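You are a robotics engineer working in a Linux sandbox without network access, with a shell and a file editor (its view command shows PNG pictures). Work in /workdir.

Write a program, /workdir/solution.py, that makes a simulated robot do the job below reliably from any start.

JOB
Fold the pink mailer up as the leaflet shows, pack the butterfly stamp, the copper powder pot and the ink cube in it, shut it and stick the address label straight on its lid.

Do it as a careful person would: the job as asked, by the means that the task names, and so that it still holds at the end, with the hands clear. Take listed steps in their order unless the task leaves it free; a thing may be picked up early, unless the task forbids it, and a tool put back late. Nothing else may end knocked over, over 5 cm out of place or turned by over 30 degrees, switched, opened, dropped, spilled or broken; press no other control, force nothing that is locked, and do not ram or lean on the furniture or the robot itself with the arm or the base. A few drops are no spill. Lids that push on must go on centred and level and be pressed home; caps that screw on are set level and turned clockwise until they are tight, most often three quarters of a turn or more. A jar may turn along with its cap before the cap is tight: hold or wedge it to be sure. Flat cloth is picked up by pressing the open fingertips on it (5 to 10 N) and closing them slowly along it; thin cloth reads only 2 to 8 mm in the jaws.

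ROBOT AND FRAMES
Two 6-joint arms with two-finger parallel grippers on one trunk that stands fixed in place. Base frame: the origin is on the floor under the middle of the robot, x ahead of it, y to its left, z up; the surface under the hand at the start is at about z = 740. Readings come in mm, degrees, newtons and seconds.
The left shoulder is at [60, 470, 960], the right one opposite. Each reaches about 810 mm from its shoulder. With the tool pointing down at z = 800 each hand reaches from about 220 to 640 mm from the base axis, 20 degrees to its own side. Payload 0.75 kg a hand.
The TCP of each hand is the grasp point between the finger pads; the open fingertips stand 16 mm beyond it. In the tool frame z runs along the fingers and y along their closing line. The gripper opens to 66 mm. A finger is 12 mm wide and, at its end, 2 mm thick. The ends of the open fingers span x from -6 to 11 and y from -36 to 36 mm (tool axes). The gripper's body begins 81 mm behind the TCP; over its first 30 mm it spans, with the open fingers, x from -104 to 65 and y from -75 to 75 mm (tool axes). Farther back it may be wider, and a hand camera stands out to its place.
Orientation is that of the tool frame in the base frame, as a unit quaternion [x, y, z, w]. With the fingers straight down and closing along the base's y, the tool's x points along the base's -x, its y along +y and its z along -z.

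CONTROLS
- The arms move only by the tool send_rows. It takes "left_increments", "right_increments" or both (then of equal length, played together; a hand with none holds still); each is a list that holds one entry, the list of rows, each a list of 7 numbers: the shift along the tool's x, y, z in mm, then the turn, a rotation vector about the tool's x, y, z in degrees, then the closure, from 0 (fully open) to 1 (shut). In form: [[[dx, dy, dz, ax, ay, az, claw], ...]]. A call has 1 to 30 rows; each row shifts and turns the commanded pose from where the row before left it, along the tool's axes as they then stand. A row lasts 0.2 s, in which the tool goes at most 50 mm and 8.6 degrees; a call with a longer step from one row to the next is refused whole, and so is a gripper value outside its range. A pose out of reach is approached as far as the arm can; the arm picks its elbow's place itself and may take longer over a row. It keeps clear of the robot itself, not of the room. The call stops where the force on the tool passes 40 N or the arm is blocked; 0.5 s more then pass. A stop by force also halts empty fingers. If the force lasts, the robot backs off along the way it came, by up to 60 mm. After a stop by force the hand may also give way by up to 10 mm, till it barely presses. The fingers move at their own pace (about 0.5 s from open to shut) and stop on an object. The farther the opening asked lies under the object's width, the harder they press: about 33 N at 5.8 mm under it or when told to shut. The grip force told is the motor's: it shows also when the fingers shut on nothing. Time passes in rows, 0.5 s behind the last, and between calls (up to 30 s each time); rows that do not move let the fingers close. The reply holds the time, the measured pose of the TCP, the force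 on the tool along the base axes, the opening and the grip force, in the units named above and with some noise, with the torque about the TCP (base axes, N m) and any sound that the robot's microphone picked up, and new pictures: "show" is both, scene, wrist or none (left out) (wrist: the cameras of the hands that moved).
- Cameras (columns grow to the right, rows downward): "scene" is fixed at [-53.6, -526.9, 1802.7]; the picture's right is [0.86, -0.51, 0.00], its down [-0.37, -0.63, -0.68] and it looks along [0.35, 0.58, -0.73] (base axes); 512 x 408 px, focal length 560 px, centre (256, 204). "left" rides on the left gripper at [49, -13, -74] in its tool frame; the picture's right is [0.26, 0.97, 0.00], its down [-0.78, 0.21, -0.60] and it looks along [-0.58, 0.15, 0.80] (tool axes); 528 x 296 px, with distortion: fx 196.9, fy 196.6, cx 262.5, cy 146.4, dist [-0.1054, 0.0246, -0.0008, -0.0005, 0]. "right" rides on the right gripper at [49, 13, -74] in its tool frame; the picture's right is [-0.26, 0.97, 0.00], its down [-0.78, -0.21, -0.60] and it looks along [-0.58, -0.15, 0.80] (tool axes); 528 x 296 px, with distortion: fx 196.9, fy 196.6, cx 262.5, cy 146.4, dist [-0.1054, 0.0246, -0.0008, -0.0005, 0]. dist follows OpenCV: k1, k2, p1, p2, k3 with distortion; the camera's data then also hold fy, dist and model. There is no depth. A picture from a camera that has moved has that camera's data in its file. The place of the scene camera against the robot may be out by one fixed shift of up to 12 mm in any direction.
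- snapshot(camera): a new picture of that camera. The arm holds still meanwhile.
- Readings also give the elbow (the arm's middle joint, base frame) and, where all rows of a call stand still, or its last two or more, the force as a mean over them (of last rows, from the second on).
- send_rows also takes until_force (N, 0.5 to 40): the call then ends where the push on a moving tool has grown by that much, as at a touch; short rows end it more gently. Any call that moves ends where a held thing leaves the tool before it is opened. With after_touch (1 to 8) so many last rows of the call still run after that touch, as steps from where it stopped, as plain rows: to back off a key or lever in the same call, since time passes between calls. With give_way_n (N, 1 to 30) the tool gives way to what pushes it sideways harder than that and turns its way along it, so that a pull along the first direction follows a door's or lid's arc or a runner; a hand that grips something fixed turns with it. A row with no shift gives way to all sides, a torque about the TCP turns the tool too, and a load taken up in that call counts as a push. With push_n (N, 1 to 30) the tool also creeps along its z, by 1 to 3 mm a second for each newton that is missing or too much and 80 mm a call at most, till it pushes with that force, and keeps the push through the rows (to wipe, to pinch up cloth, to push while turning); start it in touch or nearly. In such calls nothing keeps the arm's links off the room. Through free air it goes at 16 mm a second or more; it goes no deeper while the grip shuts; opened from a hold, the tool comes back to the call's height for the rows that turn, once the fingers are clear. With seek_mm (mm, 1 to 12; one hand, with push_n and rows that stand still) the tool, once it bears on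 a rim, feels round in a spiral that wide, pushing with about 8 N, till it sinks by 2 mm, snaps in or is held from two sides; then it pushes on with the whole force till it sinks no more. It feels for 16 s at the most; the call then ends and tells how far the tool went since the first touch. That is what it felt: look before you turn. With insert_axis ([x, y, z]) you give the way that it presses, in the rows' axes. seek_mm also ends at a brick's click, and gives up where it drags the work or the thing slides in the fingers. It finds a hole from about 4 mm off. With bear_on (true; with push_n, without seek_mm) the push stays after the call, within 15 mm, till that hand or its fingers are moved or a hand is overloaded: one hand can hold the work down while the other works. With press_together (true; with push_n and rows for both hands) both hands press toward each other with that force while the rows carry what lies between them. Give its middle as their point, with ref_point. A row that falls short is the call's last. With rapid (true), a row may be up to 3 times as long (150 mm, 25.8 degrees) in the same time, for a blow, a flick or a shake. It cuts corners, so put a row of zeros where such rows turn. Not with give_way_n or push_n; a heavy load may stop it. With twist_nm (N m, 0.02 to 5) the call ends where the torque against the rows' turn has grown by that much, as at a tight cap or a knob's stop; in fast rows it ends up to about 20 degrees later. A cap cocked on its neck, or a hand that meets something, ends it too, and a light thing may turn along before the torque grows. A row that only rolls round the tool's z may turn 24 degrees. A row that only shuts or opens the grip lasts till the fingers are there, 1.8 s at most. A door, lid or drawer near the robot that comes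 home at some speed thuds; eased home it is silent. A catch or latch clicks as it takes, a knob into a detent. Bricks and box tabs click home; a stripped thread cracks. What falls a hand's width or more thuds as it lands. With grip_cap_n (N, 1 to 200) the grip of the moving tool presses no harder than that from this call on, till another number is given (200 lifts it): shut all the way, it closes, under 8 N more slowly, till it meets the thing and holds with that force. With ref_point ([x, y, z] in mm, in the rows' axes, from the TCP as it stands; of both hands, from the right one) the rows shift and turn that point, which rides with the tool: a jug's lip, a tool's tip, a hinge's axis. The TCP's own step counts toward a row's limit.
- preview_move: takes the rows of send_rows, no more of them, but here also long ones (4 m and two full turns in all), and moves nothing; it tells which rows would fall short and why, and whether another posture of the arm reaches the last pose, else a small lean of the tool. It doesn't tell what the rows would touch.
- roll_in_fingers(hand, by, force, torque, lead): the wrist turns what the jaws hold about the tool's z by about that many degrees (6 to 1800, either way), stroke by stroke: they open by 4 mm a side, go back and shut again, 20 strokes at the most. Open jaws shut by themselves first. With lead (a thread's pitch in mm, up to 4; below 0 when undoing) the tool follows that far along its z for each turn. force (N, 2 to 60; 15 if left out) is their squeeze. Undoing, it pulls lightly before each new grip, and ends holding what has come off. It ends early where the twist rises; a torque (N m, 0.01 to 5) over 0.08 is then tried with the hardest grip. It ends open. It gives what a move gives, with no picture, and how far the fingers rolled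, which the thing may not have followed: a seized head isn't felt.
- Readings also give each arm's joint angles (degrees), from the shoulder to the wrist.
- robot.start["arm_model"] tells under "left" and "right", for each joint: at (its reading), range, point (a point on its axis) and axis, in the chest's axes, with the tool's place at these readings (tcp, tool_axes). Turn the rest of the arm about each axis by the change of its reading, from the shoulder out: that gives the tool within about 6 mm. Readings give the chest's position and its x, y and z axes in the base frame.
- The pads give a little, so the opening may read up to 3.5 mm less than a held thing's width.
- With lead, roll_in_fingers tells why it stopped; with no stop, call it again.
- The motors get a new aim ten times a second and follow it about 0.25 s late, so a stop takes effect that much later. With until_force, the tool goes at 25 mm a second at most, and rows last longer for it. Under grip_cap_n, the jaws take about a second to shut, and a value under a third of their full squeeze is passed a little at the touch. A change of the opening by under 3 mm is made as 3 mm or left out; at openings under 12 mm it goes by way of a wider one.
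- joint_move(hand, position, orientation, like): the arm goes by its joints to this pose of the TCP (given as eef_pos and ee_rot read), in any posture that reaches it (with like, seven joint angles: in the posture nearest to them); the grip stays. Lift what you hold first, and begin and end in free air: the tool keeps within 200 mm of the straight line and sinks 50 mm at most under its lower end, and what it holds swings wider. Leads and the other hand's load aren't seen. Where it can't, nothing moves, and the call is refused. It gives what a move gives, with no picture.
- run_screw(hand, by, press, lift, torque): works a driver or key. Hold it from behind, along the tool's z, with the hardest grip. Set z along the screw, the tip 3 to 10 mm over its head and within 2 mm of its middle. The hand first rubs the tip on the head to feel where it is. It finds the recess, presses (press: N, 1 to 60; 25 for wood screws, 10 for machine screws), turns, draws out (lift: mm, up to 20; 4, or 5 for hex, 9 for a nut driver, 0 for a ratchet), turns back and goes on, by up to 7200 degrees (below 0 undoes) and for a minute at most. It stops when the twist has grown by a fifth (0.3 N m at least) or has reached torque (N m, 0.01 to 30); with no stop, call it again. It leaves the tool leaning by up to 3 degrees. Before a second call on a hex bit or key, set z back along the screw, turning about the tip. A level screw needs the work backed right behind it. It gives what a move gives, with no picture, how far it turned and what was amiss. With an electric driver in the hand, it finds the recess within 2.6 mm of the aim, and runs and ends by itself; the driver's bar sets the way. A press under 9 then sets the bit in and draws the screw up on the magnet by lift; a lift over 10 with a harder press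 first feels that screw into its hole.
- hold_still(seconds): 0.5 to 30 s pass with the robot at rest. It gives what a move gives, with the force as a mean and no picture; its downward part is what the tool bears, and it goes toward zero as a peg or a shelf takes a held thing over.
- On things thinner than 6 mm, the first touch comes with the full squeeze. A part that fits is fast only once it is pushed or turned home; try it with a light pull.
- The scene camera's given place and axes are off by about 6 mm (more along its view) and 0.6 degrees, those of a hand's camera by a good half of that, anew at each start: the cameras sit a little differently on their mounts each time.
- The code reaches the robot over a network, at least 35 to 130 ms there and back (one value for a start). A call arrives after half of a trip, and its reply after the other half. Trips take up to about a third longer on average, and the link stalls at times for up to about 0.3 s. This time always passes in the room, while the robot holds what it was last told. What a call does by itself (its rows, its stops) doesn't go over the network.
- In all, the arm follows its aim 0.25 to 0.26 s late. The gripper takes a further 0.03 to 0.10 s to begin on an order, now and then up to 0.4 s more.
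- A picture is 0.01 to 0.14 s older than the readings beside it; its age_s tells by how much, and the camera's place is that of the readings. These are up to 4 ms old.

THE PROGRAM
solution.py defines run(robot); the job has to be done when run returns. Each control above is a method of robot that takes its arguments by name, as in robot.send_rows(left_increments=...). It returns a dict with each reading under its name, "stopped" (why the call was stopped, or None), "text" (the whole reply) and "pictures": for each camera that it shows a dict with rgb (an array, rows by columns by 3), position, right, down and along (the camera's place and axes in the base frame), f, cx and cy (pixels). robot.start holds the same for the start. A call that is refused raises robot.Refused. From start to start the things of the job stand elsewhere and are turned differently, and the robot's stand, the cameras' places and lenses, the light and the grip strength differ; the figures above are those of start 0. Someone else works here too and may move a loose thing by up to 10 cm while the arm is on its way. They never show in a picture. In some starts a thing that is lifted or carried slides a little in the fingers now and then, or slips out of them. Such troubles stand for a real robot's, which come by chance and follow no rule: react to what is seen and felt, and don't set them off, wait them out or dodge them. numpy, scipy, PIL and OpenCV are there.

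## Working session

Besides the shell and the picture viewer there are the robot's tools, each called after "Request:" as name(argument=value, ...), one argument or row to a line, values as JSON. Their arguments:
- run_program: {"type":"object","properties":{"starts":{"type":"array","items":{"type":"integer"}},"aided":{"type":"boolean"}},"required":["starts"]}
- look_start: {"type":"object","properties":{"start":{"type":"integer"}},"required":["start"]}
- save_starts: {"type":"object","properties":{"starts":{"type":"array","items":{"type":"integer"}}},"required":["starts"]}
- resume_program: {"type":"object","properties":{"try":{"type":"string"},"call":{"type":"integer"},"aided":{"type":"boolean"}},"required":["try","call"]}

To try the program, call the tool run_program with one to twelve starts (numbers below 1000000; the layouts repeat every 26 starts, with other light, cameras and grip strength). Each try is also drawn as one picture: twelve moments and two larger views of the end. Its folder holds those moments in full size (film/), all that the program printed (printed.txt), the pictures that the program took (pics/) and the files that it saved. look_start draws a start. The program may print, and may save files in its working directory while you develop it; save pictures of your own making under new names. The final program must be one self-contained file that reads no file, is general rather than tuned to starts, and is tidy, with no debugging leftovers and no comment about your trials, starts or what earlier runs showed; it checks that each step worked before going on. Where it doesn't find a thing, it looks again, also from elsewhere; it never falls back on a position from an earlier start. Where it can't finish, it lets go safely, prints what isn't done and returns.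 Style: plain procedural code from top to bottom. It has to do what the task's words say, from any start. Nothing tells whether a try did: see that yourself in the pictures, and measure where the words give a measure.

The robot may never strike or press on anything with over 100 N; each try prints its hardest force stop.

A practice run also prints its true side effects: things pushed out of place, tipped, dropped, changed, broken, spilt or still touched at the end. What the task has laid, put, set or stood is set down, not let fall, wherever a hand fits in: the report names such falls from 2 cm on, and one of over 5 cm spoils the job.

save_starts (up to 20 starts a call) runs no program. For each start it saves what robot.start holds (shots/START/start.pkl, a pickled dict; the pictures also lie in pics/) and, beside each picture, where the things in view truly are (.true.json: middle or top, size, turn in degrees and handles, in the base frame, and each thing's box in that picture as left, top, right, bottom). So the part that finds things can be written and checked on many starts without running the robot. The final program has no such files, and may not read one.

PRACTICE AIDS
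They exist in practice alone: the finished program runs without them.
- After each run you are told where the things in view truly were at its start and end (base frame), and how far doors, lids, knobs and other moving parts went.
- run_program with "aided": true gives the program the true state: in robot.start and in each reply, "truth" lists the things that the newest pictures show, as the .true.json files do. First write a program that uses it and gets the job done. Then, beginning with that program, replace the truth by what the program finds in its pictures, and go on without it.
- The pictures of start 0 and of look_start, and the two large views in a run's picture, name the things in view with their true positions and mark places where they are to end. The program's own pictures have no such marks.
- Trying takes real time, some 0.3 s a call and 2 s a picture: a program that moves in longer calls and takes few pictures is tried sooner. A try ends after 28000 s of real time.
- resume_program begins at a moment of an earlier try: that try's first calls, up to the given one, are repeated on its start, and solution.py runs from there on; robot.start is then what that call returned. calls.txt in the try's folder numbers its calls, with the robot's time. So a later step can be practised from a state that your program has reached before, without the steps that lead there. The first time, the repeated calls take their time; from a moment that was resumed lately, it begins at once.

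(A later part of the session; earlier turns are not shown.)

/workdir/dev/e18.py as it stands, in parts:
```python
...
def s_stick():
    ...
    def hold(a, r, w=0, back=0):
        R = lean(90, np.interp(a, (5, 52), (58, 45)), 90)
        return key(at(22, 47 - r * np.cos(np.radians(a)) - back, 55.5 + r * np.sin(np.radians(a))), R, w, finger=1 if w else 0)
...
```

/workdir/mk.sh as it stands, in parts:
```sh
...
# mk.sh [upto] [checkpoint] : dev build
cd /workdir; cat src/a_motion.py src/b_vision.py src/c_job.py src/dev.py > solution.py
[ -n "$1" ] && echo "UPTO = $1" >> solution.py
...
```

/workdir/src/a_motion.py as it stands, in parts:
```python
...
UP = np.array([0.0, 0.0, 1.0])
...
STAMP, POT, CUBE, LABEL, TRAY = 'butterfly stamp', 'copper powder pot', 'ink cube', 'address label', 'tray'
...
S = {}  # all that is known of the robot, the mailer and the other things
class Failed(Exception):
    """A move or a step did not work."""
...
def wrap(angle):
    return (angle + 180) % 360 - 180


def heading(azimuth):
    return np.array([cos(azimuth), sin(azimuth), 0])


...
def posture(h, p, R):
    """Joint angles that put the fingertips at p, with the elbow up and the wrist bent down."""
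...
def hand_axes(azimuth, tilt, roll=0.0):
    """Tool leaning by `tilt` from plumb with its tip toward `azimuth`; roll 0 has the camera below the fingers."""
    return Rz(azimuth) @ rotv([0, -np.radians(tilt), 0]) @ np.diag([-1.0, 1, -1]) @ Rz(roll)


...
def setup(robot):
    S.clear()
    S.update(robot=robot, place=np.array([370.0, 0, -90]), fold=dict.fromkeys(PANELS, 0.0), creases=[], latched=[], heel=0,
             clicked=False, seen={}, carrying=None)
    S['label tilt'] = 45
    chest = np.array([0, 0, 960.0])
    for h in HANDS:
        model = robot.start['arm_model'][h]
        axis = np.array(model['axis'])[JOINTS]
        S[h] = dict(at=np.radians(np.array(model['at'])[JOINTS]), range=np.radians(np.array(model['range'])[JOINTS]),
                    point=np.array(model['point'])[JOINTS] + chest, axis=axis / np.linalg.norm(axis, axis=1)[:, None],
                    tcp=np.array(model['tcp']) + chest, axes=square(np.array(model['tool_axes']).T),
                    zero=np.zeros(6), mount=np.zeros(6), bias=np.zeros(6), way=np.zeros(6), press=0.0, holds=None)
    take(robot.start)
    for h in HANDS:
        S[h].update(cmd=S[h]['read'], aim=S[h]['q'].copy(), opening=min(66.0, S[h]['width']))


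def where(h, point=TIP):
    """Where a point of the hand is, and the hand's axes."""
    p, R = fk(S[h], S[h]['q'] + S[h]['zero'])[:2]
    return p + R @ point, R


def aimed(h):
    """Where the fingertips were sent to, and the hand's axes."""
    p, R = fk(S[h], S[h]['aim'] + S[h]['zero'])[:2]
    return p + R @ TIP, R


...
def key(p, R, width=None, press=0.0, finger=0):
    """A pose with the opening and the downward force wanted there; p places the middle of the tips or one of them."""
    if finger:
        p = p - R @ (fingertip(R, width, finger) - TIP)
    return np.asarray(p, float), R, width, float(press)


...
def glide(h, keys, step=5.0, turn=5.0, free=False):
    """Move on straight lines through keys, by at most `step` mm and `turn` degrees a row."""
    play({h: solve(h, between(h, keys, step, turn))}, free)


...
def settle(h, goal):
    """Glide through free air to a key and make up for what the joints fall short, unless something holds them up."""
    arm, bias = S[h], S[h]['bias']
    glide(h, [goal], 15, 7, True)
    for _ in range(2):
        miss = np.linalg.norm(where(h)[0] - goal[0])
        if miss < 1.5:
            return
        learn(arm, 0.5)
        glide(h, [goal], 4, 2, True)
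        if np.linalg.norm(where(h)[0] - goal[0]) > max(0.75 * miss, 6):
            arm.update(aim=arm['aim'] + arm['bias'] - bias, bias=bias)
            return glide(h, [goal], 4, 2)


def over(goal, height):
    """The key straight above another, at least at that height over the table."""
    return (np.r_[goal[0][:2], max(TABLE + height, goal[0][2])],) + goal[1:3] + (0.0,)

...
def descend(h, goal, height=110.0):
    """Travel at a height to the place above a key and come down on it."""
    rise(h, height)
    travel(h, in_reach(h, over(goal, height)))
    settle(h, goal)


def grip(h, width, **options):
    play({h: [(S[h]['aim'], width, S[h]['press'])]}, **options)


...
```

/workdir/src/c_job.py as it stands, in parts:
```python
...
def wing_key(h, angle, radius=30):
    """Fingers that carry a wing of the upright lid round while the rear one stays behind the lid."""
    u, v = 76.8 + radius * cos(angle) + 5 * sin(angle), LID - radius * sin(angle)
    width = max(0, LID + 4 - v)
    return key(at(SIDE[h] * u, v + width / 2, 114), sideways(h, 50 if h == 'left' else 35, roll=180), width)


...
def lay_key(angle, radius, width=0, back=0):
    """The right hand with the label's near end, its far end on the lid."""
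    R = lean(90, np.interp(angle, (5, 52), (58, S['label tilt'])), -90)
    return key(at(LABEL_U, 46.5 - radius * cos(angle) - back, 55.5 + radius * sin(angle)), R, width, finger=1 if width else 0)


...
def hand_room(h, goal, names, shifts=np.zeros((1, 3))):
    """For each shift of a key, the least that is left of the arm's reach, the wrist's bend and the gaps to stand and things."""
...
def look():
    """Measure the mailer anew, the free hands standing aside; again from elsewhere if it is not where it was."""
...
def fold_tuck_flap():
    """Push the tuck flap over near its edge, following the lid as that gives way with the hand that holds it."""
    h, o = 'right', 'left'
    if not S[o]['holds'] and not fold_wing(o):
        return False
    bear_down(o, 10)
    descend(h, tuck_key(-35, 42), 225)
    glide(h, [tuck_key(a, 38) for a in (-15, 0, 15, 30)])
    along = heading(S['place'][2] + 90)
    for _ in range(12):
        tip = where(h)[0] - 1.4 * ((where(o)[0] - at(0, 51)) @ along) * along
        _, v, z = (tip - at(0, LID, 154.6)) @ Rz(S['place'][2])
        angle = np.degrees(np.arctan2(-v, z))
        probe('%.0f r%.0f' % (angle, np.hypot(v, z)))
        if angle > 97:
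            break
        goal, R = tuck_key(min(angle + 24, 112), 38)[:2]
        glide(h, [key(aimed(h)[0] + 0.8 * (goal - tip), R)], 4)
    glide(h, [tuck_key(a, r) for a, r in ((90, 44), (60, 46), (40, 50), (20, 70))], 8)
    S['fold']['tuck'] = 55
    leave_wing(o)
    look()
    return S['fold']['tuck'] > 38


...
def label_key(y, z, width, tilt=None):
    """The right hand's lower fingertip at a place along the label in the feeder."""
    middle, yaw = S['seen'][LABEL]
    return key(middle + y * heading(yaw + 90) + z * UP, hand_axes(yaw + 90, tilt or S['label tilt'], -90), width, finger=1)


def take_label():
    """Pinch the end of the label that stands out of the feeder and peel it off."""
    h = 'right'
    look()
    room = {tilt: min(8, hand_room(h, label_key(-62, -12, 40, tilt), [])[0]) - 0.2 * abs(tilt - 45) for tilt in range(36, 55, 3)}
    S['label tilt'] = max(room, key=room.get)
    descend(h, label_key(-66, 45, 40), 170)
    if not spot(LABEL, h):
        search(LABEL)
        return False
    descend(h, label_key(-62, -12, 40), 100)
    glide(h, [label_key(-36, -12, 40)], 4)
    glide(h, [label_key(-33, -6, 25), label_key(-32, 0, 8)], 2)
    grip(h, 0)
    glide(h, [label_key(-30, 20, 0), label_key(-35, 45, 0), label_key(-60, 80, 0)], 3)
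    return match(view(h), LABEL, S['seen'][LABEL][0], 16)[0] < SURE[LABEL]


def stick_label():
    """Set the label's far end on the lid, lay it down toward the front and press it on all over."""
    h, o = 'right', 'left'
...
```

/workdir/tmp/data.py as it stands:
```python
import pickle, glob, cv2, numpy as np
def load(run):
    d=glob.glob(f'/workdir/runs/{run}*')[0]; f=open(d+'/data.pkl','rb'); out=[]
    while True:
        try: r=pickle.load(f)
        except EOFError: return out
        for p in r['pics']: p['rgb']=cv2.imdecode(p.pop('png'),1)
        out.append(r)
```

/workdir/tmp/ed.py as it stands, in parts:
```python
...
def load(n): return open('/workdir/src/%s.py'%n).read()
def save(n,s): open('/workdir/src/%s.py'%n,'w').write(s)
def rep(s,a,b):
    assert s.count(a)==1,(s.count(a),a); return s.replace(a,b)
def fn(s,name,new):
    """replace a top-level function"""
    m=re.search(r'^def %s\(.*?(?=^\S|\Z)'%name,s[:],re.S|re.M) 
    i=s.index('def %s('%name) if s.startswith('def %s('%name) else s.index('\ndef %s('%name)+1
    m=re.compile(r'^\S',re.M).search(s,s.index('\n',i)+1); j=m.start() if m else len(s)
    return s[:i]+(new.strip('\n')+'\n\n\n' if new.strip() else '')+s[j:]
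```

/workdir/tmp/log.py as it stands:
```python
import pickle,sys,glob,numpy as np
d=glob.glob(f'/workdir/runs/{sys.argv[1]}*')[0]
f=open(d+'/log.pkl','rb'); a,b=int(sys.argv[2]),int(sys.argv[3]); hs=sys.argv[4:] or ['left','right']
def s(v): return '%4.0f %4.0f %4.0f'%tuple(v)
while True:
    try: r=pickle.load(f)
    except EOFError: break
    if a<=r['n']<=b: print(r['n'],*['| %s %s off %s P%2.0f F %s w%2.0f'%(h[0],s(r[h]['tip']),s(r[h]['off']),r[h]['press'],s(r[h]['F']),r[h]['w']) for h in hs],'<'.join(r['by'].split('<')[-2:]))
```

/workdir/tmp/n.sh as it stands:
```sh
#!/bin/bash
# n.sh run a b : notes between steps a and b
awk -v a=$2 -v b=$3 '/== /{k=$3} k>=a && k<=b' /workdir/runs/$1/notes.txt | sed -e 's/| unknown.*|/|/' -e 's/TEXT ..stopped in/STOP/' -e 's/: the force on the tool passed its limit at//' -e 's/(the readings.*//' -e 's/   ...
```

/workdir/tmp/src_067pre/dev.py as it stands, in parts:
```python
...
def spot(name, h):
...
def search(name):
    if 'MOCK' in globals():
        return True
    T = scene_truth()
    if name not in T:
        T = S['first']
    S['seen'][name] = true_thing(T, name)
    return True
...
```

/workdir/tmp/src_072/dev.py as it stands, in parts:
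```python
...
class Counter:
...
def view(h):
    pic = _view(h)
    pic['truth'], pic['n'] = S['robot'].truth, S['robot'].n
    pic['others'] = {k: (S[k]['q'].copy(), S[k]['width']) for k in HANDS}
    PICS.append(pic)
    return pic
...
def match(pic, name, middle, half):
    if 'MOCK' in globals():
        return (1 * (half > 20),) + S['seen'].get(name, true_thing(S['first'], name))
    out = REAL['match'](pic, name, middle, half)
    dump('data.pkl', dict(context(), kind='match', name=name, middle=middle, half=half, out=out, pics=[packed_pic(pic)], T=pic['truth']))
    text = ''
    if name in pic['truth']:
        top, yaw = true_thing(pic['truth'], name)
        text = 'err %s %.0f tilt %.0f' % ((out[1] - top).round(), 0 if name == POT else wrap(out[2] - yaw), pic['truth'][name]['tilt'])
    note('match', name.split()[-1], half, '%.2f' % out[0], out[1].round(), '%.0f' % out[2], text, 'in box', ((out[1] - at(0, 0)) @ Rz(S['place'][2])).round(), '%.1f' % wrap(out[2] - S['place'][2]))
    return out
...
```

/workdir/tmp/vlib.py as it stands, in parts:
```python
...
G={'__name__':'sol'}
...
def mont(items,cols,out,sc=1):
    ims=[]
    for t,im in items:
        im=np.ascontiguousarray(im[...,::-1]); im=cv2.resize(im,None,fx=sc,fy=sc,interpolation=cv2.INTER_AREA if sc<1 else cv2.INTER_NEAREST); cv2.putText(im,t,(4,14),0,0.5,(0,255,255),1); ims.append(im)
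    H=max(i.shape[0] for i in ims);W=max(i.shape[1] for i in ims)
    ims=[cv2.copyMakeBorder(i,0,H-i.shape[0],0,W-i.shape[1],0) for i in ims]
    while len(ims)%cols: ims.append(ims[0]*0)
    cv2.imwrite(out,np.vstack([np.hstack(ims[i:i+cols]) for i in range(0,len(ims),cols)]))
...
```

```bash
cd /workdir && tmp/n.sh 074_start0 22 27 150 | cut -c1-150; python3 tmp/log.py 074_start0 664 676 right; for s in 19 3 9 6 11; do tmp/n.sh 074_start$s 22 24 400 | grep -v STOP | sed -e 's/L[a-z]*=[0-9]* //g' -e 's/R[oit][a-z]*=[0-9]* //g' -e 's/| l off.*//' | tr '\n' ';' | cut -c1-900; echo; done
```

```text
 545 == 22 fold the right wing
 548 [375 50 -87] Ltop=94 Rtop=88 Lout=90 Lin=85 Rout=90 Rin=91 | moved [1 2 0] err [-0 0 0.2] | fold_wing:1797
 563 probe right wing [2 1 0] Rwing=172 Rtop=88 Rin=91 Rout=90 B=90 Ltop=94 Lin=85 | l off [-1 0 -1] w1.9 r off [-0 -3 0] w5.9 CLICK
 568 == 23 fold the left wing
 574 [378 51 -87] Rwing=94 Ltop=94 Rtop=88 Lout=90 Lin=85 Rout=90 Rin=91 | moved [4 0 0] err [ 0 1 -0.1] | fold_wing:1797
 588 probe left wing [ 5 -2 1] Lwing=172 Rwing=94 Ltop=94 Lin=85 Lout=90 B=91 Rtop=88 Rin=91 | l off [ 2 -4 -0] w5.9 r off [ 1 -0 3] w1.9 CLICK
 591 == 24 fold the tuck flap
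 597 probe 11 r37 [ 7 -4 2] Lwing=172 tuck=18 lid=4 Ltop=94 Lin=85 Lout=90 B=90 Rwing=94 F=90 Rtop=88 | l off [ 3 -5 -0] w6.3 r off [5 7 1] w0.0 CLICK
 599 probe 21 r36 [ 7 -4 2] Lwing=172 tuck=26 lid=4 Ltop=94 Lin=85 Lout=90 B=90 Rwing=94 F=90 Rtop=88 | l off [ 3 -6 -1] w6.3 r off [ 9 11 1] w0.0 CLI
 601 probe 31 r39 [ 7 -4 2] Lwing=172 tuck=32 lid=4 Ltop=94 Lin=85 Lout=90 B=90 Rwing=94 F=90 Rtop=88 | l off [ 3 -6 -1] w6.3 r off [ 9 13 4] w0.0 CLI
 603 probe 47 r45 [ 7 -4 2] Lwing=172 tuck=48 lid=5 Ltop=94 Lin=85 Lout=90 B=90 Rwing=94 F=90 Rtop=88 | l off [ 3 -7 -1] w6.3 r off [4 7 8] w0.0 CLICK
 605 probe 59 r44 [ 7 -4 2] Lwing=172 tuck=62 lid=4 Ltop=94 Lin=85 Lout=90 Rwing=94 B=90 F=90 Rtop=88 | l off [ 3 -6 -1] w6.3 r off [ 1 4 11] w0.0 CLI
 607 probe 78 r42 [ 7 -4 2] Lwing=172 tuck=83 lid=4 Ltop=94 Rwing=94 Lin=85 Lout=90 B=90 Rtop=88 F=90 | l off [ 3 -6 -1] w6.3 r off [-1 0 9] w0.0 CLIC
 609 probe 87 r41 [ 7 -4 2] Lwing=172 tuck=92 lid=4 Ltop=94 Rwing=94 Lin=85 Lout=90 B=90 Rtop=88 F=90 | l off [ 3 -6 -1] w6.3 r off [-3 -2 12] w0.0 CL
 611 probe 89 r41 [ 8 -4 3] Lwing=172 tuck=94 lid=5 Ltop=94 Rwing=94 Lin=85 Lout=90 B=90 Rtop=88 F=90 T=2 | l off [ 3 -4 -1] w5.9 r off [-5 -3 21] w0.
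 613 probe 90 r41 [ 9 -4 3] Lwing=172 tuck=96 lid=6 Ltop=94 Rwing=94 Lin=85 Lout=90 B=90 Rtop=88 F=90 T=3 | l off [ 2 -2 -1] w5.9 r off [-7 -4 29] w0.
 615 probe 95 r41 [10 -3 4] Lwing=172 tuck=102 lid=7 Ltop=94 Rwing=94 Lin=85 Lout=90 B=90 Rtop=88 F=90 T=4 | l off [ 0 -0 -2] w5.9 r off [-10 -5 35] w
 617 probe 99 r41 [10 -3 4] Lwing=172 tuck=106 lid=8 Ltop=94 Rwing=94 Lin=85 Lout=90 B=90 Rtop=88 F=90 T=5 | l off [-0 1 -3] w5.9 r off [-13 -6 38] w0
 625 [389 49 -82] Lwing=104 Rwing=94 Ltop=94 tuck=59 Rtop=88 Lout=90 Lin=85 Rout=90 Rin=91 | moved [11 -2 4] err [-0 1 -0.4] | fold_tuck_flap:1828
 625 == 25 shut the lid
 629 [388 47 -83] Ltop=95 Lout=90 Lin=84 Lwing=104 B=90 F=90 tuck=59 Rwing=94 Rtop=88 | moved [-1 -2 -0] err [-1 -1 -0.6] | shut_lid:1849
 635 probe lid80 [1 1 1] Ltop=95 Lwing=103 tuck=59 Lout=90 Lin=84 lid=76 F=90 Rwing=94 Rtop=88 Rin=91 | l off [1 1 1] w0.0 r off [2 2 7] w0.0 CLICK
 640 probe vee [4 2 2] Ltop=95 tuck=110 Lwing=103 Lout=90 Lin=84 lid=78 F=90 Rwing=94 Rtop=88 Rin=91 | l off [1 1 1] w0.0 r off [-3 -4 3] w30.7 CLICK
 648 [391 50 -80] Ltop=95 Rtop=88 Lout=90 Lwing=103 Lin=84 Rwing=94 Rout=90 Rin=91 lid=91 F=89 tuck=88 B=91 | moved [3 2 2] err [-0 1 -0.5] lid~85 | s
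 648 == 26 take the label
 651 [391 50 -80] Ltop=95 Rtop=88 Lout=90 Lwing=103 Lin=84 Rwing=94 Rout=90 Rin=91 lid=91 F=89 tuck=88 B=91 | moved [ 0 -0 0] err None | take_label:18
 656 match label 110 0.81 [ 466 -137 815] 307 err [-1 -0 0] 0 tilt 0 in box [197 42 75] 27.1
 666 match label 16 0.60 [ 466 -137 815] 308 err [-1 -0 0] 1 tilt 0 in box [197 41 75] 27.7
 666 == 27 stick the label on
 676 [391 51 -80] Ltop=95 Lout=90 Lwing=103 Lin=84 lid=91 F=89 tuck=88 Rtop=88 B=91 Rout=90 Rin=91 Rwing=94 | moved [-0 1 -0] err None | 
664 | r  216   -9  170 off   -8    3   15 P 0 F   -5    8   -4 w 0 glide<take_label:1897
665 | r  220  -12  182 off   -4   -0   27 P 0 F   -5   10   -1 w 0 glide<take_label:1897
667 | r  158  -21  176 off  136  -22   26 P 0 F    6   -5    2 w 0 descend<stick_label:1905
668 | r  149  -16  178 off  127  -17   28 P 0 F    6   -8   -1 w 0 descend<stick_label:1905
669 | r  104 -160  248 off  168   -3   94 P 0 F   -1   -0   -4 w 0 
670 | r  105 -160  249 off  168   -3   95 P 0 F    0   -2   -3 w24 
671 | r  142 -144  289 off  193   15   97 P 0 F   -1   -0   -6 w24 
672 | r  238 -106  258 off  104   -1   58 P 0 F    1    5   -4 w66 
673 | r  284  -75  200 off  150   29   -0 P 0 F   -0   -9   -2 w66 
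 540 == 22 fold the right wing; 543 [385 25 -88] | moved [0 2 0] err [-1 -0 -0.2] | fold_wing:1797; 561 probe right wing [4 2 1] Rwing=172 B=90 ; 566 == 23 fold the left wing; 572 [394 23 -87] Rwing=95 | moved [ 8 -3 0] err [-1 -1 -0.1] | fold_wing:1797; 586 probe left wing [ 3 -0 0] Rwing=95 B=90 ; 589 == 24 fold the tuck flap; 595 probe 17 r36 [ 6 -5 2] tuck=18 lid=5 B=90 Rwing=95 F=90 ; 597 probe 28 r36 [ 6 -5 2] tuck=27 lid=5 B=90 Rwing=95 F=90 ; 599 probe 34 r39 [ 6 -5 2] tuck=31 lid=5 B=90 Rwing=95 F=90 ; 601 probe 47 r42 [ 6 -5 2] tuck=46 lid=5 B=90 Rwing=95 F=90 ; 603 probe 62 r43 [ 6 -5 2] tuck=62 lid=5 Rwing=95 B=90 F=90 ; 605 probe 75 r43 [ 6 -5 2] tuck=77 lid=5 Rwing=95 B=90 F=90 ; 607 probe 90 r42 [ 6 -5 2] tuck=94 lid=4 Rwing=95 B=90 F=90 ; 609 probe 103 r42 [ 6 -5 2] tuck=109 lid=4 Rwing=95 B=90 F=90 ; 617 [400 17 -86] Rwing=95 tuck=56 | moved [ 7 -6 1] err [-1 -1 -0.8] | 

 571 == 22 fold the right wing; 574 [389 -6 -89] | moved [ 1 2 -0] err [ 0 -0 0.1] | fold_wing:1797; 588 probe right wing [2 2 1] Rwing=172 B=90 T=2 ; 593 == 23 fold the left wing; 599 [396 -6 -89] Rwing=95 | moved [ 8 -1 1] err [ 0 -1 0.1] | fold_wing:1797; 614 probe left wing [ 3 -1 -0] Rwing=95 B=90 ; 617 == 24 fold the tuck flap; 625 probe 14 r35 [ 6 -5 2] tuck=16 lid=7 B=90 Rwing=95 F=90 T=2 ; 627 probe 26 r35 [ 6 -5 2] tuck=24 lid=7 B=90 Rwing=95 F=90 ; 629 probe 33 r43 [ 7 -5 2] tuck=29 lid=7 B=90 Rwing=95 F=90 ; 631 probe 45 r43 [ 7 -5 2] tuck=41 lid=7 B=90 Rwing=95 F=90 ; 633 probe 60 r42 [ 7 -5 1] tuck=58 lid=7 B=90 Rwing=95 F=90 ; 635 probe 76 r41 [ 7 -5 1] tuck=76 lid=5 Rwing=95 B=90 F=90 ; 637 probe 90 r41 [ 7 -5 1] tuck=91 lid=5 Rwing=95 B=90 F=90 ; 639 probe 93 r41 [ 7 -5 2] tuck=95 lid=5 Rwing=95 B=90 F=90 ; 641 probe 97 r41 [ 7 -5 2] tuck=100 lid=5 Rwing=95 B=90 F=90 ;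 6

 587 == 22 fold the right wing; 590 [400 4 -88] | moved [0 1 0] err [1 0 0.3] | fold_wing:1797; 605 probe right wing [2 2 1] Rwing=172 B=90 ; 610 == 23 fold the left wing; 616 [407 2 -88] Rwing=93 | moved [ 7 -2 1] err [ 1 -0 0.2] | fold_wing:1797; 630 probe left wing [ 2 0 -1] Rwing=93 B=90 ; 633 == 24 fold the tuck flap; 641 probe 17 r33 [ 7 -4 2] tuck=22 lid=7 B=90 Rwing=93 F=90 T=2 ; 643 probe 28 r33 [ 7 -4 2] tuck=28 lid=7 B=90 Rwing=93 F=90 ; 645 probe 35 r42 [ 7 -4 2] tuck=34 lid=6 B=90 Rwing=93 F=90 ; 647 probe 48 r44 [ 7 -4 2] tuck=46 lid=6 B=90 Rwing=93 F=90 ; 649 probe 62 r43 [ 7 -4 2] tuck=60 lid=6 B=90 Rwing=93 F=90 ; 651 probe 76 r42 [ 7 -4 2] tuck=76 lid=5 Rwing=93 B=90 F=90 ; 653 probe 90 r42 [ 7 -4 2] tuck=90 lid=5 Rwing=93 B=90 F=90 ; 655 probe 98 r41 [ 8 -4 2] tuck=99 lid=5 Rwing=93 B=90 F=90 ; 663 [417 0 -85] Rwing=93 tuck=51 | moved [11 -1 3] err [ 1 -0 0] | fold_tuc

 523 == 22 fold the right wing; 526 [404 -0 -89] | moved [0 0 0] err [ 0 -0 -0.1] | fold_wing:1797; 539 probe right wing [2 1 0] Rwing=172 B=90 ; 544 == 23 fold the left wing; 550 [410 -1 -89] Rwing=93 | moved [ 6 -1 0] err [ 1 0 -0.1] | fold_wing:1797; 564 probe left wing [ 2 -1 -1] Rwing=93 B=90 ; 567 == 24 fold the tuck flap; 575 probe 16 r34 [ 8 -6 2] tuck=20 lid=5 B=90 Rwing=93 F=90 ; 577 probe 24 r39 [ 8 -6 2] tuck=24 lid=5 B=90 Rwing=93 F=90 ; 579 probe 33 r43 [ 8 -6 2] tuck=31 lid=6 B=90 Rwing=93 F=90 ; 581 probe 46 r43 [ 8 -6 2] tuck=44 lid=6 B=90 Rwing=93 F=90 ; 583 probe 61 r43 [ 8 -6 2] tuck=60 lid=6 B=90 Rwing=93 F=90 ; 585 probe 75 r42 [ 8 -6 2] tuck=75 lid=5 Rwing=93 B=90 F=90 ; 587 probe 88 r42 [ 8 -6 2] tuck=90 lid=5 Rwing=93 B=90 F=90 ; 589 probe 103 r41 [ 8 -6 2] tuck=105 lid=4 Rwing=93 B=90 F=90 ; 597 [421 -6 -87] Rwing=93 tuck=54 | moved [11 -5 2] err [ 1 -1 -0.5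] | 

 530 == 22 fold the right wing; 533 [401 -1 -90] | moved [ 1 0 -0] err [ 0 1 -0] | fold_wing:1797; 546 probe right wing [3 1 0] Rwing=172 B=90 ; 551 == 23 fold the left wing; 557 [408 -1 -90] Rwing=93 | moved [7 0 1] err [1 1 0.1] | fold_wing:1797; 571 probe left wing [ 3 -1 -1] Rwing=93 B=90 ; 574 == 24 fold the tuck flap; 582 probe 18 r37 [ 6 -5 2] tuck=21 lid=6 B=90 Rwing=93 F=90 T=2 ; 584 probe 29 r36 [ 6 -6 2] tuck=29 lid=6 B=90 Rwing=93 F=90 T=2 ; 586 probe 33 r39 [ 6 -6 2] tuck=32 lid=6 B=90 Rwing=93 F=90 ; 588 probe 48 r45 [ 7 -6 2] tuck=48 lid=6 B=90 Rwing=93 F=90 ; 590 probe 66 r43 [ 7 -6 2] tuck=67 lid=6 Rwing=93 B=90 F=90 ; 592 probe 77 r42 [ 7 -6 2] tuck=80 lid=5 Rwing=93 B=90 F=90 ; 594 probe 89 r41 [ 7 -6 2] tuck=94 lid=5 Rwing=93 B=90 F=90 ; 596 probe 102 r40 [ 7 -6 2] tuck=108 lid=4 Rwing=93 B=90 F=90 ; 604 [417 -6 -89] Rwing=93 tuck=56 | moved [ 9 -5 1] err [ 1 1 -0.4] 
```

```bash
cd /workdir && cat > tmp/q.py <<'E'
import pickle,sys,glob,numpy as np
d=glob.glob(f'/workdir/runs/{sys.argv[1]}*')[0]
f=open(d+'/log.pkl','rb'); a,b=int(sys.argv[2]),int(sys.argv[3]); h=sys.argv[4]
while True:
    try: r=pickle.load(f)
    except EOFError: break
    if a<=r['n']<=b: print(r['n'],'q',np.degrees(r[h]['q']).round().astype(int),'aim',np.degrees(r[h]['aim']).round().astype(int),'off',r[h]['off'].round().astype(int),'w%.1f'%r[h]['w'],'<'.join(r['by'].split('<')[-2:]))
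E
python3 tmp/q.py 074_start0 652 668 right; for s in 19 3 9 6 11; do tmp/n.sh 074_start$s 26 27 120 | grep match;  done; python3 tmp/q.py 074_start19 630 652 right | grep label; python3 - <<'E'
import pickle,json,glob
for s in range(26):
    T={}
    for f in glob.glob(f'/workdir/shots/{s}/pics/*.true.json'):
        for t in json.load(open(f))['things']: T[t['name']]=t
    t=T.get('address label')
    print(s,[round(x) for x in t['centre'][:2]],round(t['yaw']),end='; ')
E
```

```text
652 q [ 43   6 124 -31   6 -59] aim [ 43   6 124 -33   6 -57] off [ 0 -1  3] w39.6 descend<take_label:1889
653 q [ 42  10 125 -52   2 -38] aim [ 43  11 125 -83   2  -7] off [ 0 -2  3] w39.6 descend<take_label:1889
654 q [ 43  11 125 -87   3  -2] aim [ 43  11 125 -99   3   9] off [-2 -2  0] w39.6 descend<take_label:1889
655 q [ 43  11 125 -91   3   1] aim [  43   11  125 -108    3   18] off [ 1  0 -2] w39.6 descend<take_label:1889
657 q [ 41  14 125 -92  -2   3] aim [  43   17  126   19   -8 -109] off [ 3 -5 13] w39.6 descend<take_label:1893
658 q [ 41  15 125 -83  -2  -7] aim [  43   21  126   11  -12 -101] off [ 2 -5 32] w39.6 descend<take_label:1893
659 q [ 42  15 126 -85  -1  -5] aim [  43   21  126   11  -12 -101] off [  1 -13  26] w39.6 descend<take_label:1893
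660 q [ 40  15 124 -83  -2  -7] aim [  43   21  126   11  -12 -101] off [ 3 -1 33] w39.6 descend<take_label:1893
661 q [  40   19  119 -108   -3   18] aim [  42   24  121   14  -10 -104] off [ 5 -2 28] w39.6 glide<take_label:1894
662 q [  40   18  120 -127   -3   37] aim [  43   23  122   13  -10 -103] off [ 4  0 28] w7.4 glide<take_label:1895
663 q [  40   18  120 -151   -7   61] aim [  42   23  122 -167   10   77] off [  5 -18  15] w0.0 grip<take_label:1896
664 q [  40    7  120 -164  -16   74] aim [ 43   7 127 -59   4 -31] off [-8  3 15] w0.0 glide<take_label:1897
665 q [  39    4  120 -166  -17   76] aim [ 43   7 127 -59   4 -31] off [-4  0 27] w0.0 glide<take_label:1897
667 q [  48    8  120 -175   -6  129] aim [ 70  39  74 -54  52  -4] off [136 -22  26] w0.0 descend<stick_label:1905
668 q [  48   10  116 -173  -11  126] aim [ 70  39  74 -54  52  -4] off [127 -17  28] w0.0 descend<stick_label:1905
 648 match label 110 0.80 [ 429 -177 815] 269 err [ 1 -1 0] -1 tilt 0 in box [195 14 75] -5.6
 657 match label 16 0.57 [ 439 -178 815] -1 err [ 56 -3 -56] 89 tilt 51 in box [197 25 75] 84.4
 686 match label 110 0.81 [404 -11 796] 274 err [-1 -0 2] -0 tilt 3 in box [21 0 56] 0.5
 685 match label 110 0.79 [ 561 -263 815] 279 err [-1 -1 0] -1 tilt 0 in box [272 108 75] -0.2
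 695 match label 16 0.56 [ 573 -266 815] 8 err [ 54 2 -53] 89 tilt 51 in box [277 119 75] 89.4
 724 match label 110 0.79 [419 -34 796] 279 err [ 0 -2 2] 0 tilt 3 in box [22 5 56] 0.8
 695 match label 110 0.77 [ 461 -253 815] 240 err [ 3 -0 0] -1 tilt 0 in box [256 22 75] -35.1
 704 match label 16 0.42 [ 473 -255 815] 329 err [ 50 -22 -54] 90 tilt 51 in box [259 34 75] 54.6
 732 match label 110 0.78 [422 -25 796] 275 err [2 0 2] -1 tilt 3 in box [24 5 56] 0.3
 628 match label 110 0.79 [ 386 -329 815] 280 err [-1 1 0] -0 tilt 0 in box [321 -55 75] 6.7
 640 match label 16 0.58 [ 398 -332 815] 190 err [ 54 17 -45] -89 tilt 52 in box [324 -43 75] -83.5
 670 match label 110 0.80 [424 -28 796] 273 err [-0 1 2] -0 tilt 3 in box [22 4 56] -0.1
 635 match label 110 0.80 [ 484 -287 815] 273 err [4 0 0] -0 tilt 0 in box [283 59 75] 1.7
 644 match label 16 0.57 [ 495 -283 815] 3 err [ 55 10 -54] 90 tilt 51 in box [279 70 75] 91.1
 673 match label 110 0.79 [414 -31 796] 271 err [-0 1 2] 0 tilt 3 in box [24 -0 56] 0.2
644 q [ 62   9 119 -62  45  14] aim [ 62   9 119 -62  46  13] off [-4  2  3] w40.0 descend<take_label:1889
645 q [ 62  13 121 -68  43  22] aim [ 62  14 121 -68  43  21] off [-2  1  3] w40.0 descend<take_label:1889
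646 q [ 62  14 121 -68  43  21] aim [ 62  14 121 -68  43  21] off [ 0  0 -2] w40.0 descend<take_label:1889
647 q [ 61  14 121 -67  43  20] aim [ 62  14 121 -68  43  21] off [ 4  0 -3] w40.0 descend<take_label:1889
649 q [ 61  19 121 -74  40  29] aim [ 61  19 121 -74  40  29] off [-1  0  1] w40.0 descend<take_label:1893
650 q [ 61  22 122 -79  39  36] aim [ 61  23 122 -78  39  35] off [-1  0  2] w40.0 descend<take_label:1893
651 q [ 61  23 122 -79  39  35] aim [ 61  23 122 -78  39  35] off [1 0 0] w40.0 descend<take_label:1893
652 q [ 57  24 119 -79  37  32] aim [ 57  24 119 -79  37  32] off [-1  0  1] w40.0 glide<take_label:1894
0 [466, -140] -53; 1 [432, -408] -91; 2 [344, -286] -90; 3 [561, -263] -81; 4 [425, -275] -61; 5 [443, -284] -119; 6 [393, -330] -79; 7 [497, -285] -89; 8 [441, -305] -112; 9 [463, -254] -120; 10 [407, -310] -114; 11 [486, -287] -86; 12 [594, -343] -129; 13 [472, -217] -102; 14 [514, -321] -128; 15 [346, -294] -66; 16 [413, -360] -123; 17 [403, -245] -74; 18 [376, -312] -88; 19 [429, -179] -91; 20 [414, -374] -90; 21 [509, -224] -108; 22 [361, -252] -82; 23 [508, -315] -87; 24 [497, -205] -122; 25 [551, -149] -95; 
```

```bash
cd /workdir && cat > tmp/lb.py <<'E'
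import sys; sys.path.insert(0,'tmp')
from vlib import *
import json
for s in range(26):
    st=pickle.load(open(f'shots/{s}/start.pkl','rb'))
    T={}
    for f in glob.glob(f'/workdir/shots/{s}/pics/*.true.json'):
        for t in json.load(open(f))['things']: T[t['name']]=t
    t=T['address label']
    class R: start=dict(st,text='')
    G['MOCK']=1
    setup(Counter(R))
    S['seen'][LABEL]=np.array(t['centre']),t['yaw']
    out=[]
    for tilt in (30,33,36,39,45,54):
        try:
            q=[np.degrees(posture('right',*label_key(y,z,40,tilt)[:2])) for y,z in ((-62,-12),(-36,-12),(-66,45),(-60,80))]
            out.append('%d: %s|%.0f'%(tilt,','.join('%.0f'%x[4] for x in q[:3]),q[0][3]))
        except Failed: out.append('%d: --'%tilt)
    if abs(q[0][4])<25 or '--' in ' '.join(out): print(s,'  '.join(out))
E
python3 tmp/lb.py
```

```text
Traceback (most recent call last):
  File "/workdir/tmp/lb.py", line 12, in <module>
    setup(Counter(R))
          ~~~~~~~^^^
  File "sol", line 1990, in __init__
AttributeError: type object 'R' has no attribute 'Refused'
```

```bash
cd /workdir && sed -i "s/class R: start=dict(st,text='')/class R: start=dict(st,text=''); Refused=IOError/" tmp/lb.py && python3 tmp/lb.py
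```

```text
(no output)
```

```bash
cd /workdir && sed -i "s/    if abs(q\[0\]\[4\])<25 or '--' in ' '.join(out): print/    if abs(q[0][4])<38 or '--' in ' '.join(out): print/" tmp/lb.py && python3 tmp/lb.py; python3 -c "
import pickle; d=pickle.load(open('runs/074_start0/ck_26.pkl','rb'))['S']; print(d['label tilt'], d['seen'])"
```

```text
0 30: 14,16,23|-8  33: 9,12,18|-14  36: 4,7,14|-32  39: 3,3,9|-120  45: -12,-9,3|14  54: -28,-25,-18|8
3 30: 20,22,28|-29  33: 17,18,24|-40  36: 14,15,21|-56  39: 13,13,18|-76  45: 17,15,16|-113  54: 29,26,22|-138
23 30: 17,18,25|-46  33: 15,15,22|-62  36: 15,14,20|-80  39: 16,15,19|-97  45: 23,21,20|-121  54: 36,33,29|-136
45 {'address label': (array([ 465.97033759, -137.00468269,  815.        ]), np.float64(307.12360959528104))}
```

```bash
cd /workdir && rm -f m.png && python3 - <<'E'
import cv2,glob,numpy as np
fs=['runs/074_start19/pics/657_right.png','runs/074_start0/pics/666_right.png','runs/074_start9/pics/704_right.png']
fs+=[sorted(glob.glob('runs/074_start19/pics/*_right.png'))[-1]]
print(fs)
ims=[cv2.imread(f) for f in fs]
cv2.imwrite('m.png',np.vstack([np.hstack(ims[:2]),np.hstack(ims[2:])]))
E
python3 tmp/q.py 074_start19 654 660 right
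```

```text
['runs/074_start19/pics/657_right.png', 'runs/074_start0/pics/666_right.png', 'runs/074_start9/pics/704_right.png', 'runs/074_start19/pics/734_right.png']
654 q [ 58  23 119 -79  38  33] aim [ 58  24 120 -79  38  33] off [-2  2  5] w0.4 grip<take_label:1896
655 q [ 61  13 120 -66  43  18] aim [ 63  11 121 -64  45  17] off [  1   7 -15] w0.4 glide<take_label:1897
656 q [ 63  11 121 -64  45  17] aim [ 63  11 121 -64  45  17] off [ 0 -2 -4] w0.4 glide<take_label:1897
658 q [ 68  36  79 -52  54  -2] aim [ 68  36  80 -52  53  -1] off [-2 -2 -5] w0.4 descend<stick_label:1905
659 q [ 68  37  80 -54  51   1] aim [ 68  37  81 -54  52   2] off [0 0 0] w0.4 descend<stick_label:1905
660 q [ 68  38  82 -55  50   3] aim [ 68  38  81 -55  51   3] off [ 1 -1 -2] w0.4 settle<stick_label:1906[ WARN:0@0.009] global loadsave.cpp:275 findDecoder imread_('runs/074_start19/pics/657_right.png'): can't open/read file: check file path/integrity
[ WARN:0@0.009] global loadsave.cpp:275 findDecoder imread_('runs/074_start0/pics/666_right.png'): can't open/read file: check file path/integrity
[ WARN:0@0.009] global loadsave.cpp:275 findDecoder imread_('runs/074_start9/pics/704_right.png'): can't open/read file: check file path/integrity
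Traceback (most recent call last):
  File "<stdin>", line 6, in <module>
ValueError: all the input arrays must have same number of dimensions, but the array at index 0 has 1 dimension(s) and the array at index 1 has 3 dimension(s)
```

View /workdir/m.png

```text
The path /workdir/m.png does not exist. Please provide a valid path.
```

```bash
cd /workdir && cat > tmp/w.py <<'E'
import pickle,glob,numpy as np,collections
for d in sorted(glob.glob('runs/0[67]*/log.pkl')):
    f=open(d,'rb'); L=[]
    while True:
        try: L.append(pickle.load(f))
        except EOFError: break
    a=[r['right']['w'] for r in L if 'label' in r['by'] and r['right']['w']<3]
    b=[r['right']['w'] for r in L if ('fold_front_wall' in r['by'] or 'tuck' in r['by']) and r['right']['w']<3]
    if a: print(d[5:16],dict(collections.Counter(a)),'| empty',dict(collections.Counter(b)))
E
python3 tmp/w.py; rm -f m.png; python3 - <<'E'
import sys; sys.path.insert(0,'tmp')
from vlib import *
ims=[]
for run in ('074_start19','074_start0'):
    D=load_run(run)
    for r in [r for r in D if r['kind']=='match' and r['name']==LABEL and r['half']==16]: ims.append((run,r['pics'][0]['rgb']))
mont(ims,2,'m.png')
E
```

```text
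065_start15 {0.8: 1, 0.4: 12} | empty {0.0: 7}
065_start2/ {2.2: 1, 0.4: 13} | empty {0.0: 14}
065_start5/ {0.8: 1, 0.4: 9} | empty {0.0: 7}
065_start8/ {1.8: 1, 0.3: 11} | empty {0.0: 7}
066_start14 {0.3: 12} | empty {0.0: 9}
066_start7/ {1.2: 1, 0.4: 11} | empty {0.0: 7}
067_start1/ {0.3: 11} | empty {0.0: 9}
067_start10 {1.9: 1, 0.4: 13} | empty {0.0: 7}
067_start22 {0.9: 1, 0.3: 12} | empty {0.0: 8}
068_start20 {1.0: 1, 0.3: 9} | empty {0.0: 6}
072_start13 {0.0: 14} | empty {0.0: 20}
072_start16 {0.0: 10} | empty {0.0: 21}
072_start9/ {0.3: 1, 0.0: 9} | empty {0.0: 18}
074_start0/ {0.0: 5} | empty {0.0: 31}
074_start11 {0.3: 13} | empty {0.0: 28}
074_start19 {0.4: 13} | empty {0.0: 27}
074_start3/ {0.0: 12} | empty {0.0: 29}
074_start6/ {2.1: 1, 0.2: 12} | empty {0.0: 28}
074_start9/ {0.0: 12} | empty {0.0: 26}
```

View /workdir/m.png

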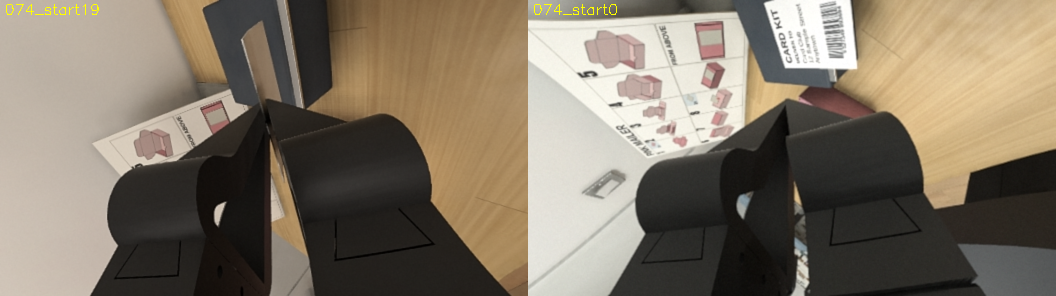

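```bash
cd /workdir && cat > tmp/w.py <<'E'
import pickle,glob,numpy as np,collections
C=collections.defaultdict(list)
for d in sorted(glob.glob('runs/07*/log.pkl')+glob.glob('runs/06[78]*/log.pkl')):
    f=open(d,'rb'); L=[]
    while True:
        try: L.append(pickle.load(f))
        except EOFError: break
    for r,r2 in zip(L,L[1:]):
        if 'settle' in r['by'] and r2['by']!=r['by'] and r2['by'].split('<')[-1]!=r['by'].split('<')[-1]:
            for h in ('left','right'):
                o=np.linalg.norm(r[h]['off'])
                if o>9 and not r[h]['press']: C[r['by'].split('<')[-1].split(':')[0]+h[0]].append('%s:%d=%.0f'%(d[5:8]+d[14:16].strip('/'),r['n'],o))
    for h in ('left','right'):
        for r in L:
            if abs(r[h]['q'][3]-r[h]['aim'][3])>0.5 : C['spin '+r['by'].split('<')[-1].split(':')[0]+h[0]].append(d[5:8]+d[14:16].strip('/'))
for k,v in C.items(): print(k,*list(dict.fromkeys(v))[:14])
E
python3 tmp/w.py; grep -h "match label 110" runs/06[5-9]*/notes.txt runs/07*/notes.txt | grep "56\]" | sed 's/.*label 110 //; s/\[.*in box//' | tr '\n' ';'
```

```text
spin square_upl 0670
fold_lid_flapsr 06722:588=11
take_labelr 0740:660=33
spin take_labelr 0740
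spin stick_labelr 0740
spin r 0740
spin crease_sidel 07419
spin roll_sidel 07419
```

```bash
cd /workdir && cat > tmp/e75.py <<'E'
from ed import *
s=load('c_job')
s=rep(s,"v + width / 2, 114)","v + width / 2, 106)")
s=rep(s,"        if angle > 97:\n","        if angle > 97 or np.linalg.norm(aimed(h)[0] - where(h)[0]) > 24:\n")
s=rep(s,"(58, S['label tilt'])","(58, 45)")
s=fn(s,'label_key','''
def label_key(y, z, width, tilt):
    """The right hand's lower fingertip at a place along the label in the feeder."""
    middle, yaw = S['seen'][LABEL]
    return key(middle + y * heading(yaw + 90) + z * UP, hand_axes(yaw + 90, tilt, -90), width, finger=1)
''')
s=fn(s,'take_label','''
def take_label():
    """Pinch the end of the label that stands out of the feeder and peel it off."""
    h = 'right'
    look()
    room = {tilt: hand_room(h, label_key(-62, -12, 40, tilt), [], np.outer(range(0, 91, 15), UP)).min() for tilt in range(30, 55, 3)}
    tilt = max(room, key=lambda t: min(room[t], 9) - 0.2 * abs(t - 45))
    descend(h, label_key(-66, 45, 40, tilt), 170)
    if not spot(LABEL, h):
        search(LABEL)
        return False
    descend(h, label_key(-62, -12, 40, tilt), 100)
    glide(h, [label_key(-36 - (45 - tilt) / 5, -12, 40, tilt)], 4)
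    glide(h, [label_key(-33, -6, 25, tilt), label_key(-32, 0, 8, tilt)], 2)
    grip(h, 0)
    glide(h, [label_key(y, z, 0, tilt) for y, z in ((-30, 20), (-35, 45), (-60, 80))], 3)
    middle, yaw = S['seen'][LABEL]
    score, top, turn = match(view(h), LABEL, middle, 16)
    return score < 0.5 or np.linalg.norm(top - middle) > 7 or abs(wrap(turn - yaw)) > 15
''')
save('c_job',s)
s=load('a_motion')
s=rep(s,"    S['label tilt'] = 45\n","")
s=rep(s,"""            arm.update(aim=arm['aim'] + arm['bias'] - bias, bias=bias)
            return glide(h, [goal], 4, 2)
""","""            arm.update(aim=arm['aim'] + arm['bias'] - bias, bias=bias)
            glide(h, [goal], 4, 2)
            break
    if np.linalg.norm(where(h)[0] - goal[0]) > 22:
        arm.update(aim=arm['q'].copy(), cmd=arm['read'])
        raise Failed('the %s hand has not got to %s' % (h, np.round(goal[0])))
""")
save('a_motion',s)
E
cd tmp && python3 e75.py && cd .. && grep -n "label tilt" src/*.py; grep -h "match label 110" runs/06[5-9]*/notes.txt runs/07*/notes.txt | grep " 79[0-9]\]" | sed 's/.*label 110 //; s/\[.*in box//' | tr -s ' ' | tr '\n' ';'; sed -i "s/return (1 \* (half > 20),)/return (1 * (half > 20),)/" src/dev.py; ./mk.sh 27 runs/074_start0/ck_22.pkl
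```

```text
resume at call 568
```

Request:
resume_program(
  try="074_start0",
  call=568,
  aided=true,
)

```text
start 0: the program ran to its end; ended at 1380 s after 126 calls; force stops 0; side effects: none; picture: runs/075_start0/film.png
truly, at the start (base frame, mm): pink mailer middle [328.0, 163.0, 741.0], turned -86.0 degrees; butterfly stamp middle [546.0, 392.0, 752.0], turned 32.0 degrees; pink mailer inside top [332.0, 163.0, 743.0], turned -86.0 degrees; copper powder pot middle [277.0, 418.0, 758.0], turned -10.0 degrees; ink cube middle [353.0, 412.0, 750.0], turned 131.0 degrees; address label middle [466.0, -140.0, 815.0], turned -53.0 degrees; pink mailer left inner wall middle [316.0, 336.0, 741.0], turned to -0.0 degrees (shut 90.0, open 0.0); pink mailer left wall top middle [318.0, 307.0, 741.0], turned to -0.0 degrees (shut 90.0, open 0.0); pink mailer left back ear middle [397.0, 275.0, 741.0], turned to 0.0 degrees (shut 90.0, open 0.0); pink mailer left outer wall middle [320.0, 278.0, 741.0], turned to -0.0 degrees (shut 90.0, open 0.0); pink mailer right inner wall middle [340.0, -11.0, 741.0], turned to -0.0 degrees (shut 90.0, open 0.0); pink mailer right wall top middle [338.0, 18.0, 741.0], turned to -0.0 degrees (shut 90.0, open 0.0); pink mailer right front ear middle [259.0, 51.0, 741.0], turned to -0.0 degrees (shut 90.0, open 0.0); pink mailer right outer wall middle [336.0, 48.0, 741.0], turned to -0.0 degrees (shut 90.0, open 0.0); pink mailer left lid wing middle [476.0, 270.0, 741.0], turned to 0.0 degrees (shut 90.0, open 0.0); pink mailer left front ear middle [244.0, 265.0, 741.0], turned to -0.0 degrees (shut 90.0, open 0.0)
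truly, at the end (base frame, mm): address label middle [390.0, 26.0, 794.0], turned -82.0 degrees; pink mailer left wall top middle [375.0, 131.0, 794.0], turned to 94.4 degrees (shut 90.0, open 0.0); pink mailer left outer wall middle [374.0, 134.0, 768.0], turned to 89.5 degrees (shut 90.0, open 0.0); pink mailer left inner wall middle [375.0, 127.0, 768.0], turned to 84.8 degrees (shut 90.0, open 0.0); pink mailer left lid wing middle [377.0, 119.0, 774.0], turned to 103.3 degrees (shut 90.0, open 0.0); label feeder middle [496.0, -117.0, 777.0], turned -53.0 degrees; pink mailer lid middle [387.0, 47.0, 792.0], turned to 91.5 degrees (shut 90.0, open 0.0); pink mailer front wall middle [335.0, 40.0, 768.0], turned to 89.3 degrees (shut 90.0, open 0.0); pink mailer tuck flap middle [338.0, 40.0, 767.0], turned to 88.0 degrees (shut 90.0, open 0.0); pink mailer right wall top middle [398.0, -38.0, 795.0], turned to 88.5 degrees (shut 90.0, open 0.0); pink mailer back wall middle [437.0, 54.0, 768.0], turned to 91.2 degrees (shut 90.0, open 0.0); pink mailer right outer wall middle [399.0, -41.0, 768.0], turned to 89.5 degrees (shut 90.0, open 0.0); pink mailer right inner wall middle [398.0, -34.0, 769.0], turned to 90.8 degrees (shut 90.0, open 0.0); pink mailer right lid wing middle [398.0, -28.0, 773.0], turned to 93.8 degrees (shut 90.0, open 0.0)
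truly, parts that move: pink mailer left inner wall turns from 90 (shut) to 0 (open) degrees: -0 at the start, -0 to 106.7 on the way, 84.8 at the end; pink mailer left wall top turns from 90 (shut) to 0 (open) degrees: -0 at the start, -0 to 99.4 on the way, 94.4 at the end; pink mailer left back ear turns from 90 (shut) to 0 (open) degrees: 0 at the start, 0 to 172 on the way, 89.4 at the end; pink mailer left outer wall turns from 90 (shut) to 0 (open) degrees: -0 at the start, -0 to 90.5 on the way, 89.5 at the end; pink mailer right inner wall turns from 90 (shut) to 0 (open) degrees: -0 at the start, -0 to 106.3 on the way, 90.8 at the end; pink mailer right wall top turns from 90 (shut) to 0 (open) degrees: -0 at the start, -0 to 99.2 on the way, 88.5 at the end; pink mailer right front ear turns from 90 (shut) to 0 (open) degrees: -0 at the start, -63.9 to 170.1 on the way, 89.4 at the end; pink mailer right outer wall turns from 90 (shut) to 0 (open) degrees: -0 at the start, -0 to 90.5 on the way, 89.5 at the end
ended after step 27, call 694, 367 s real
```

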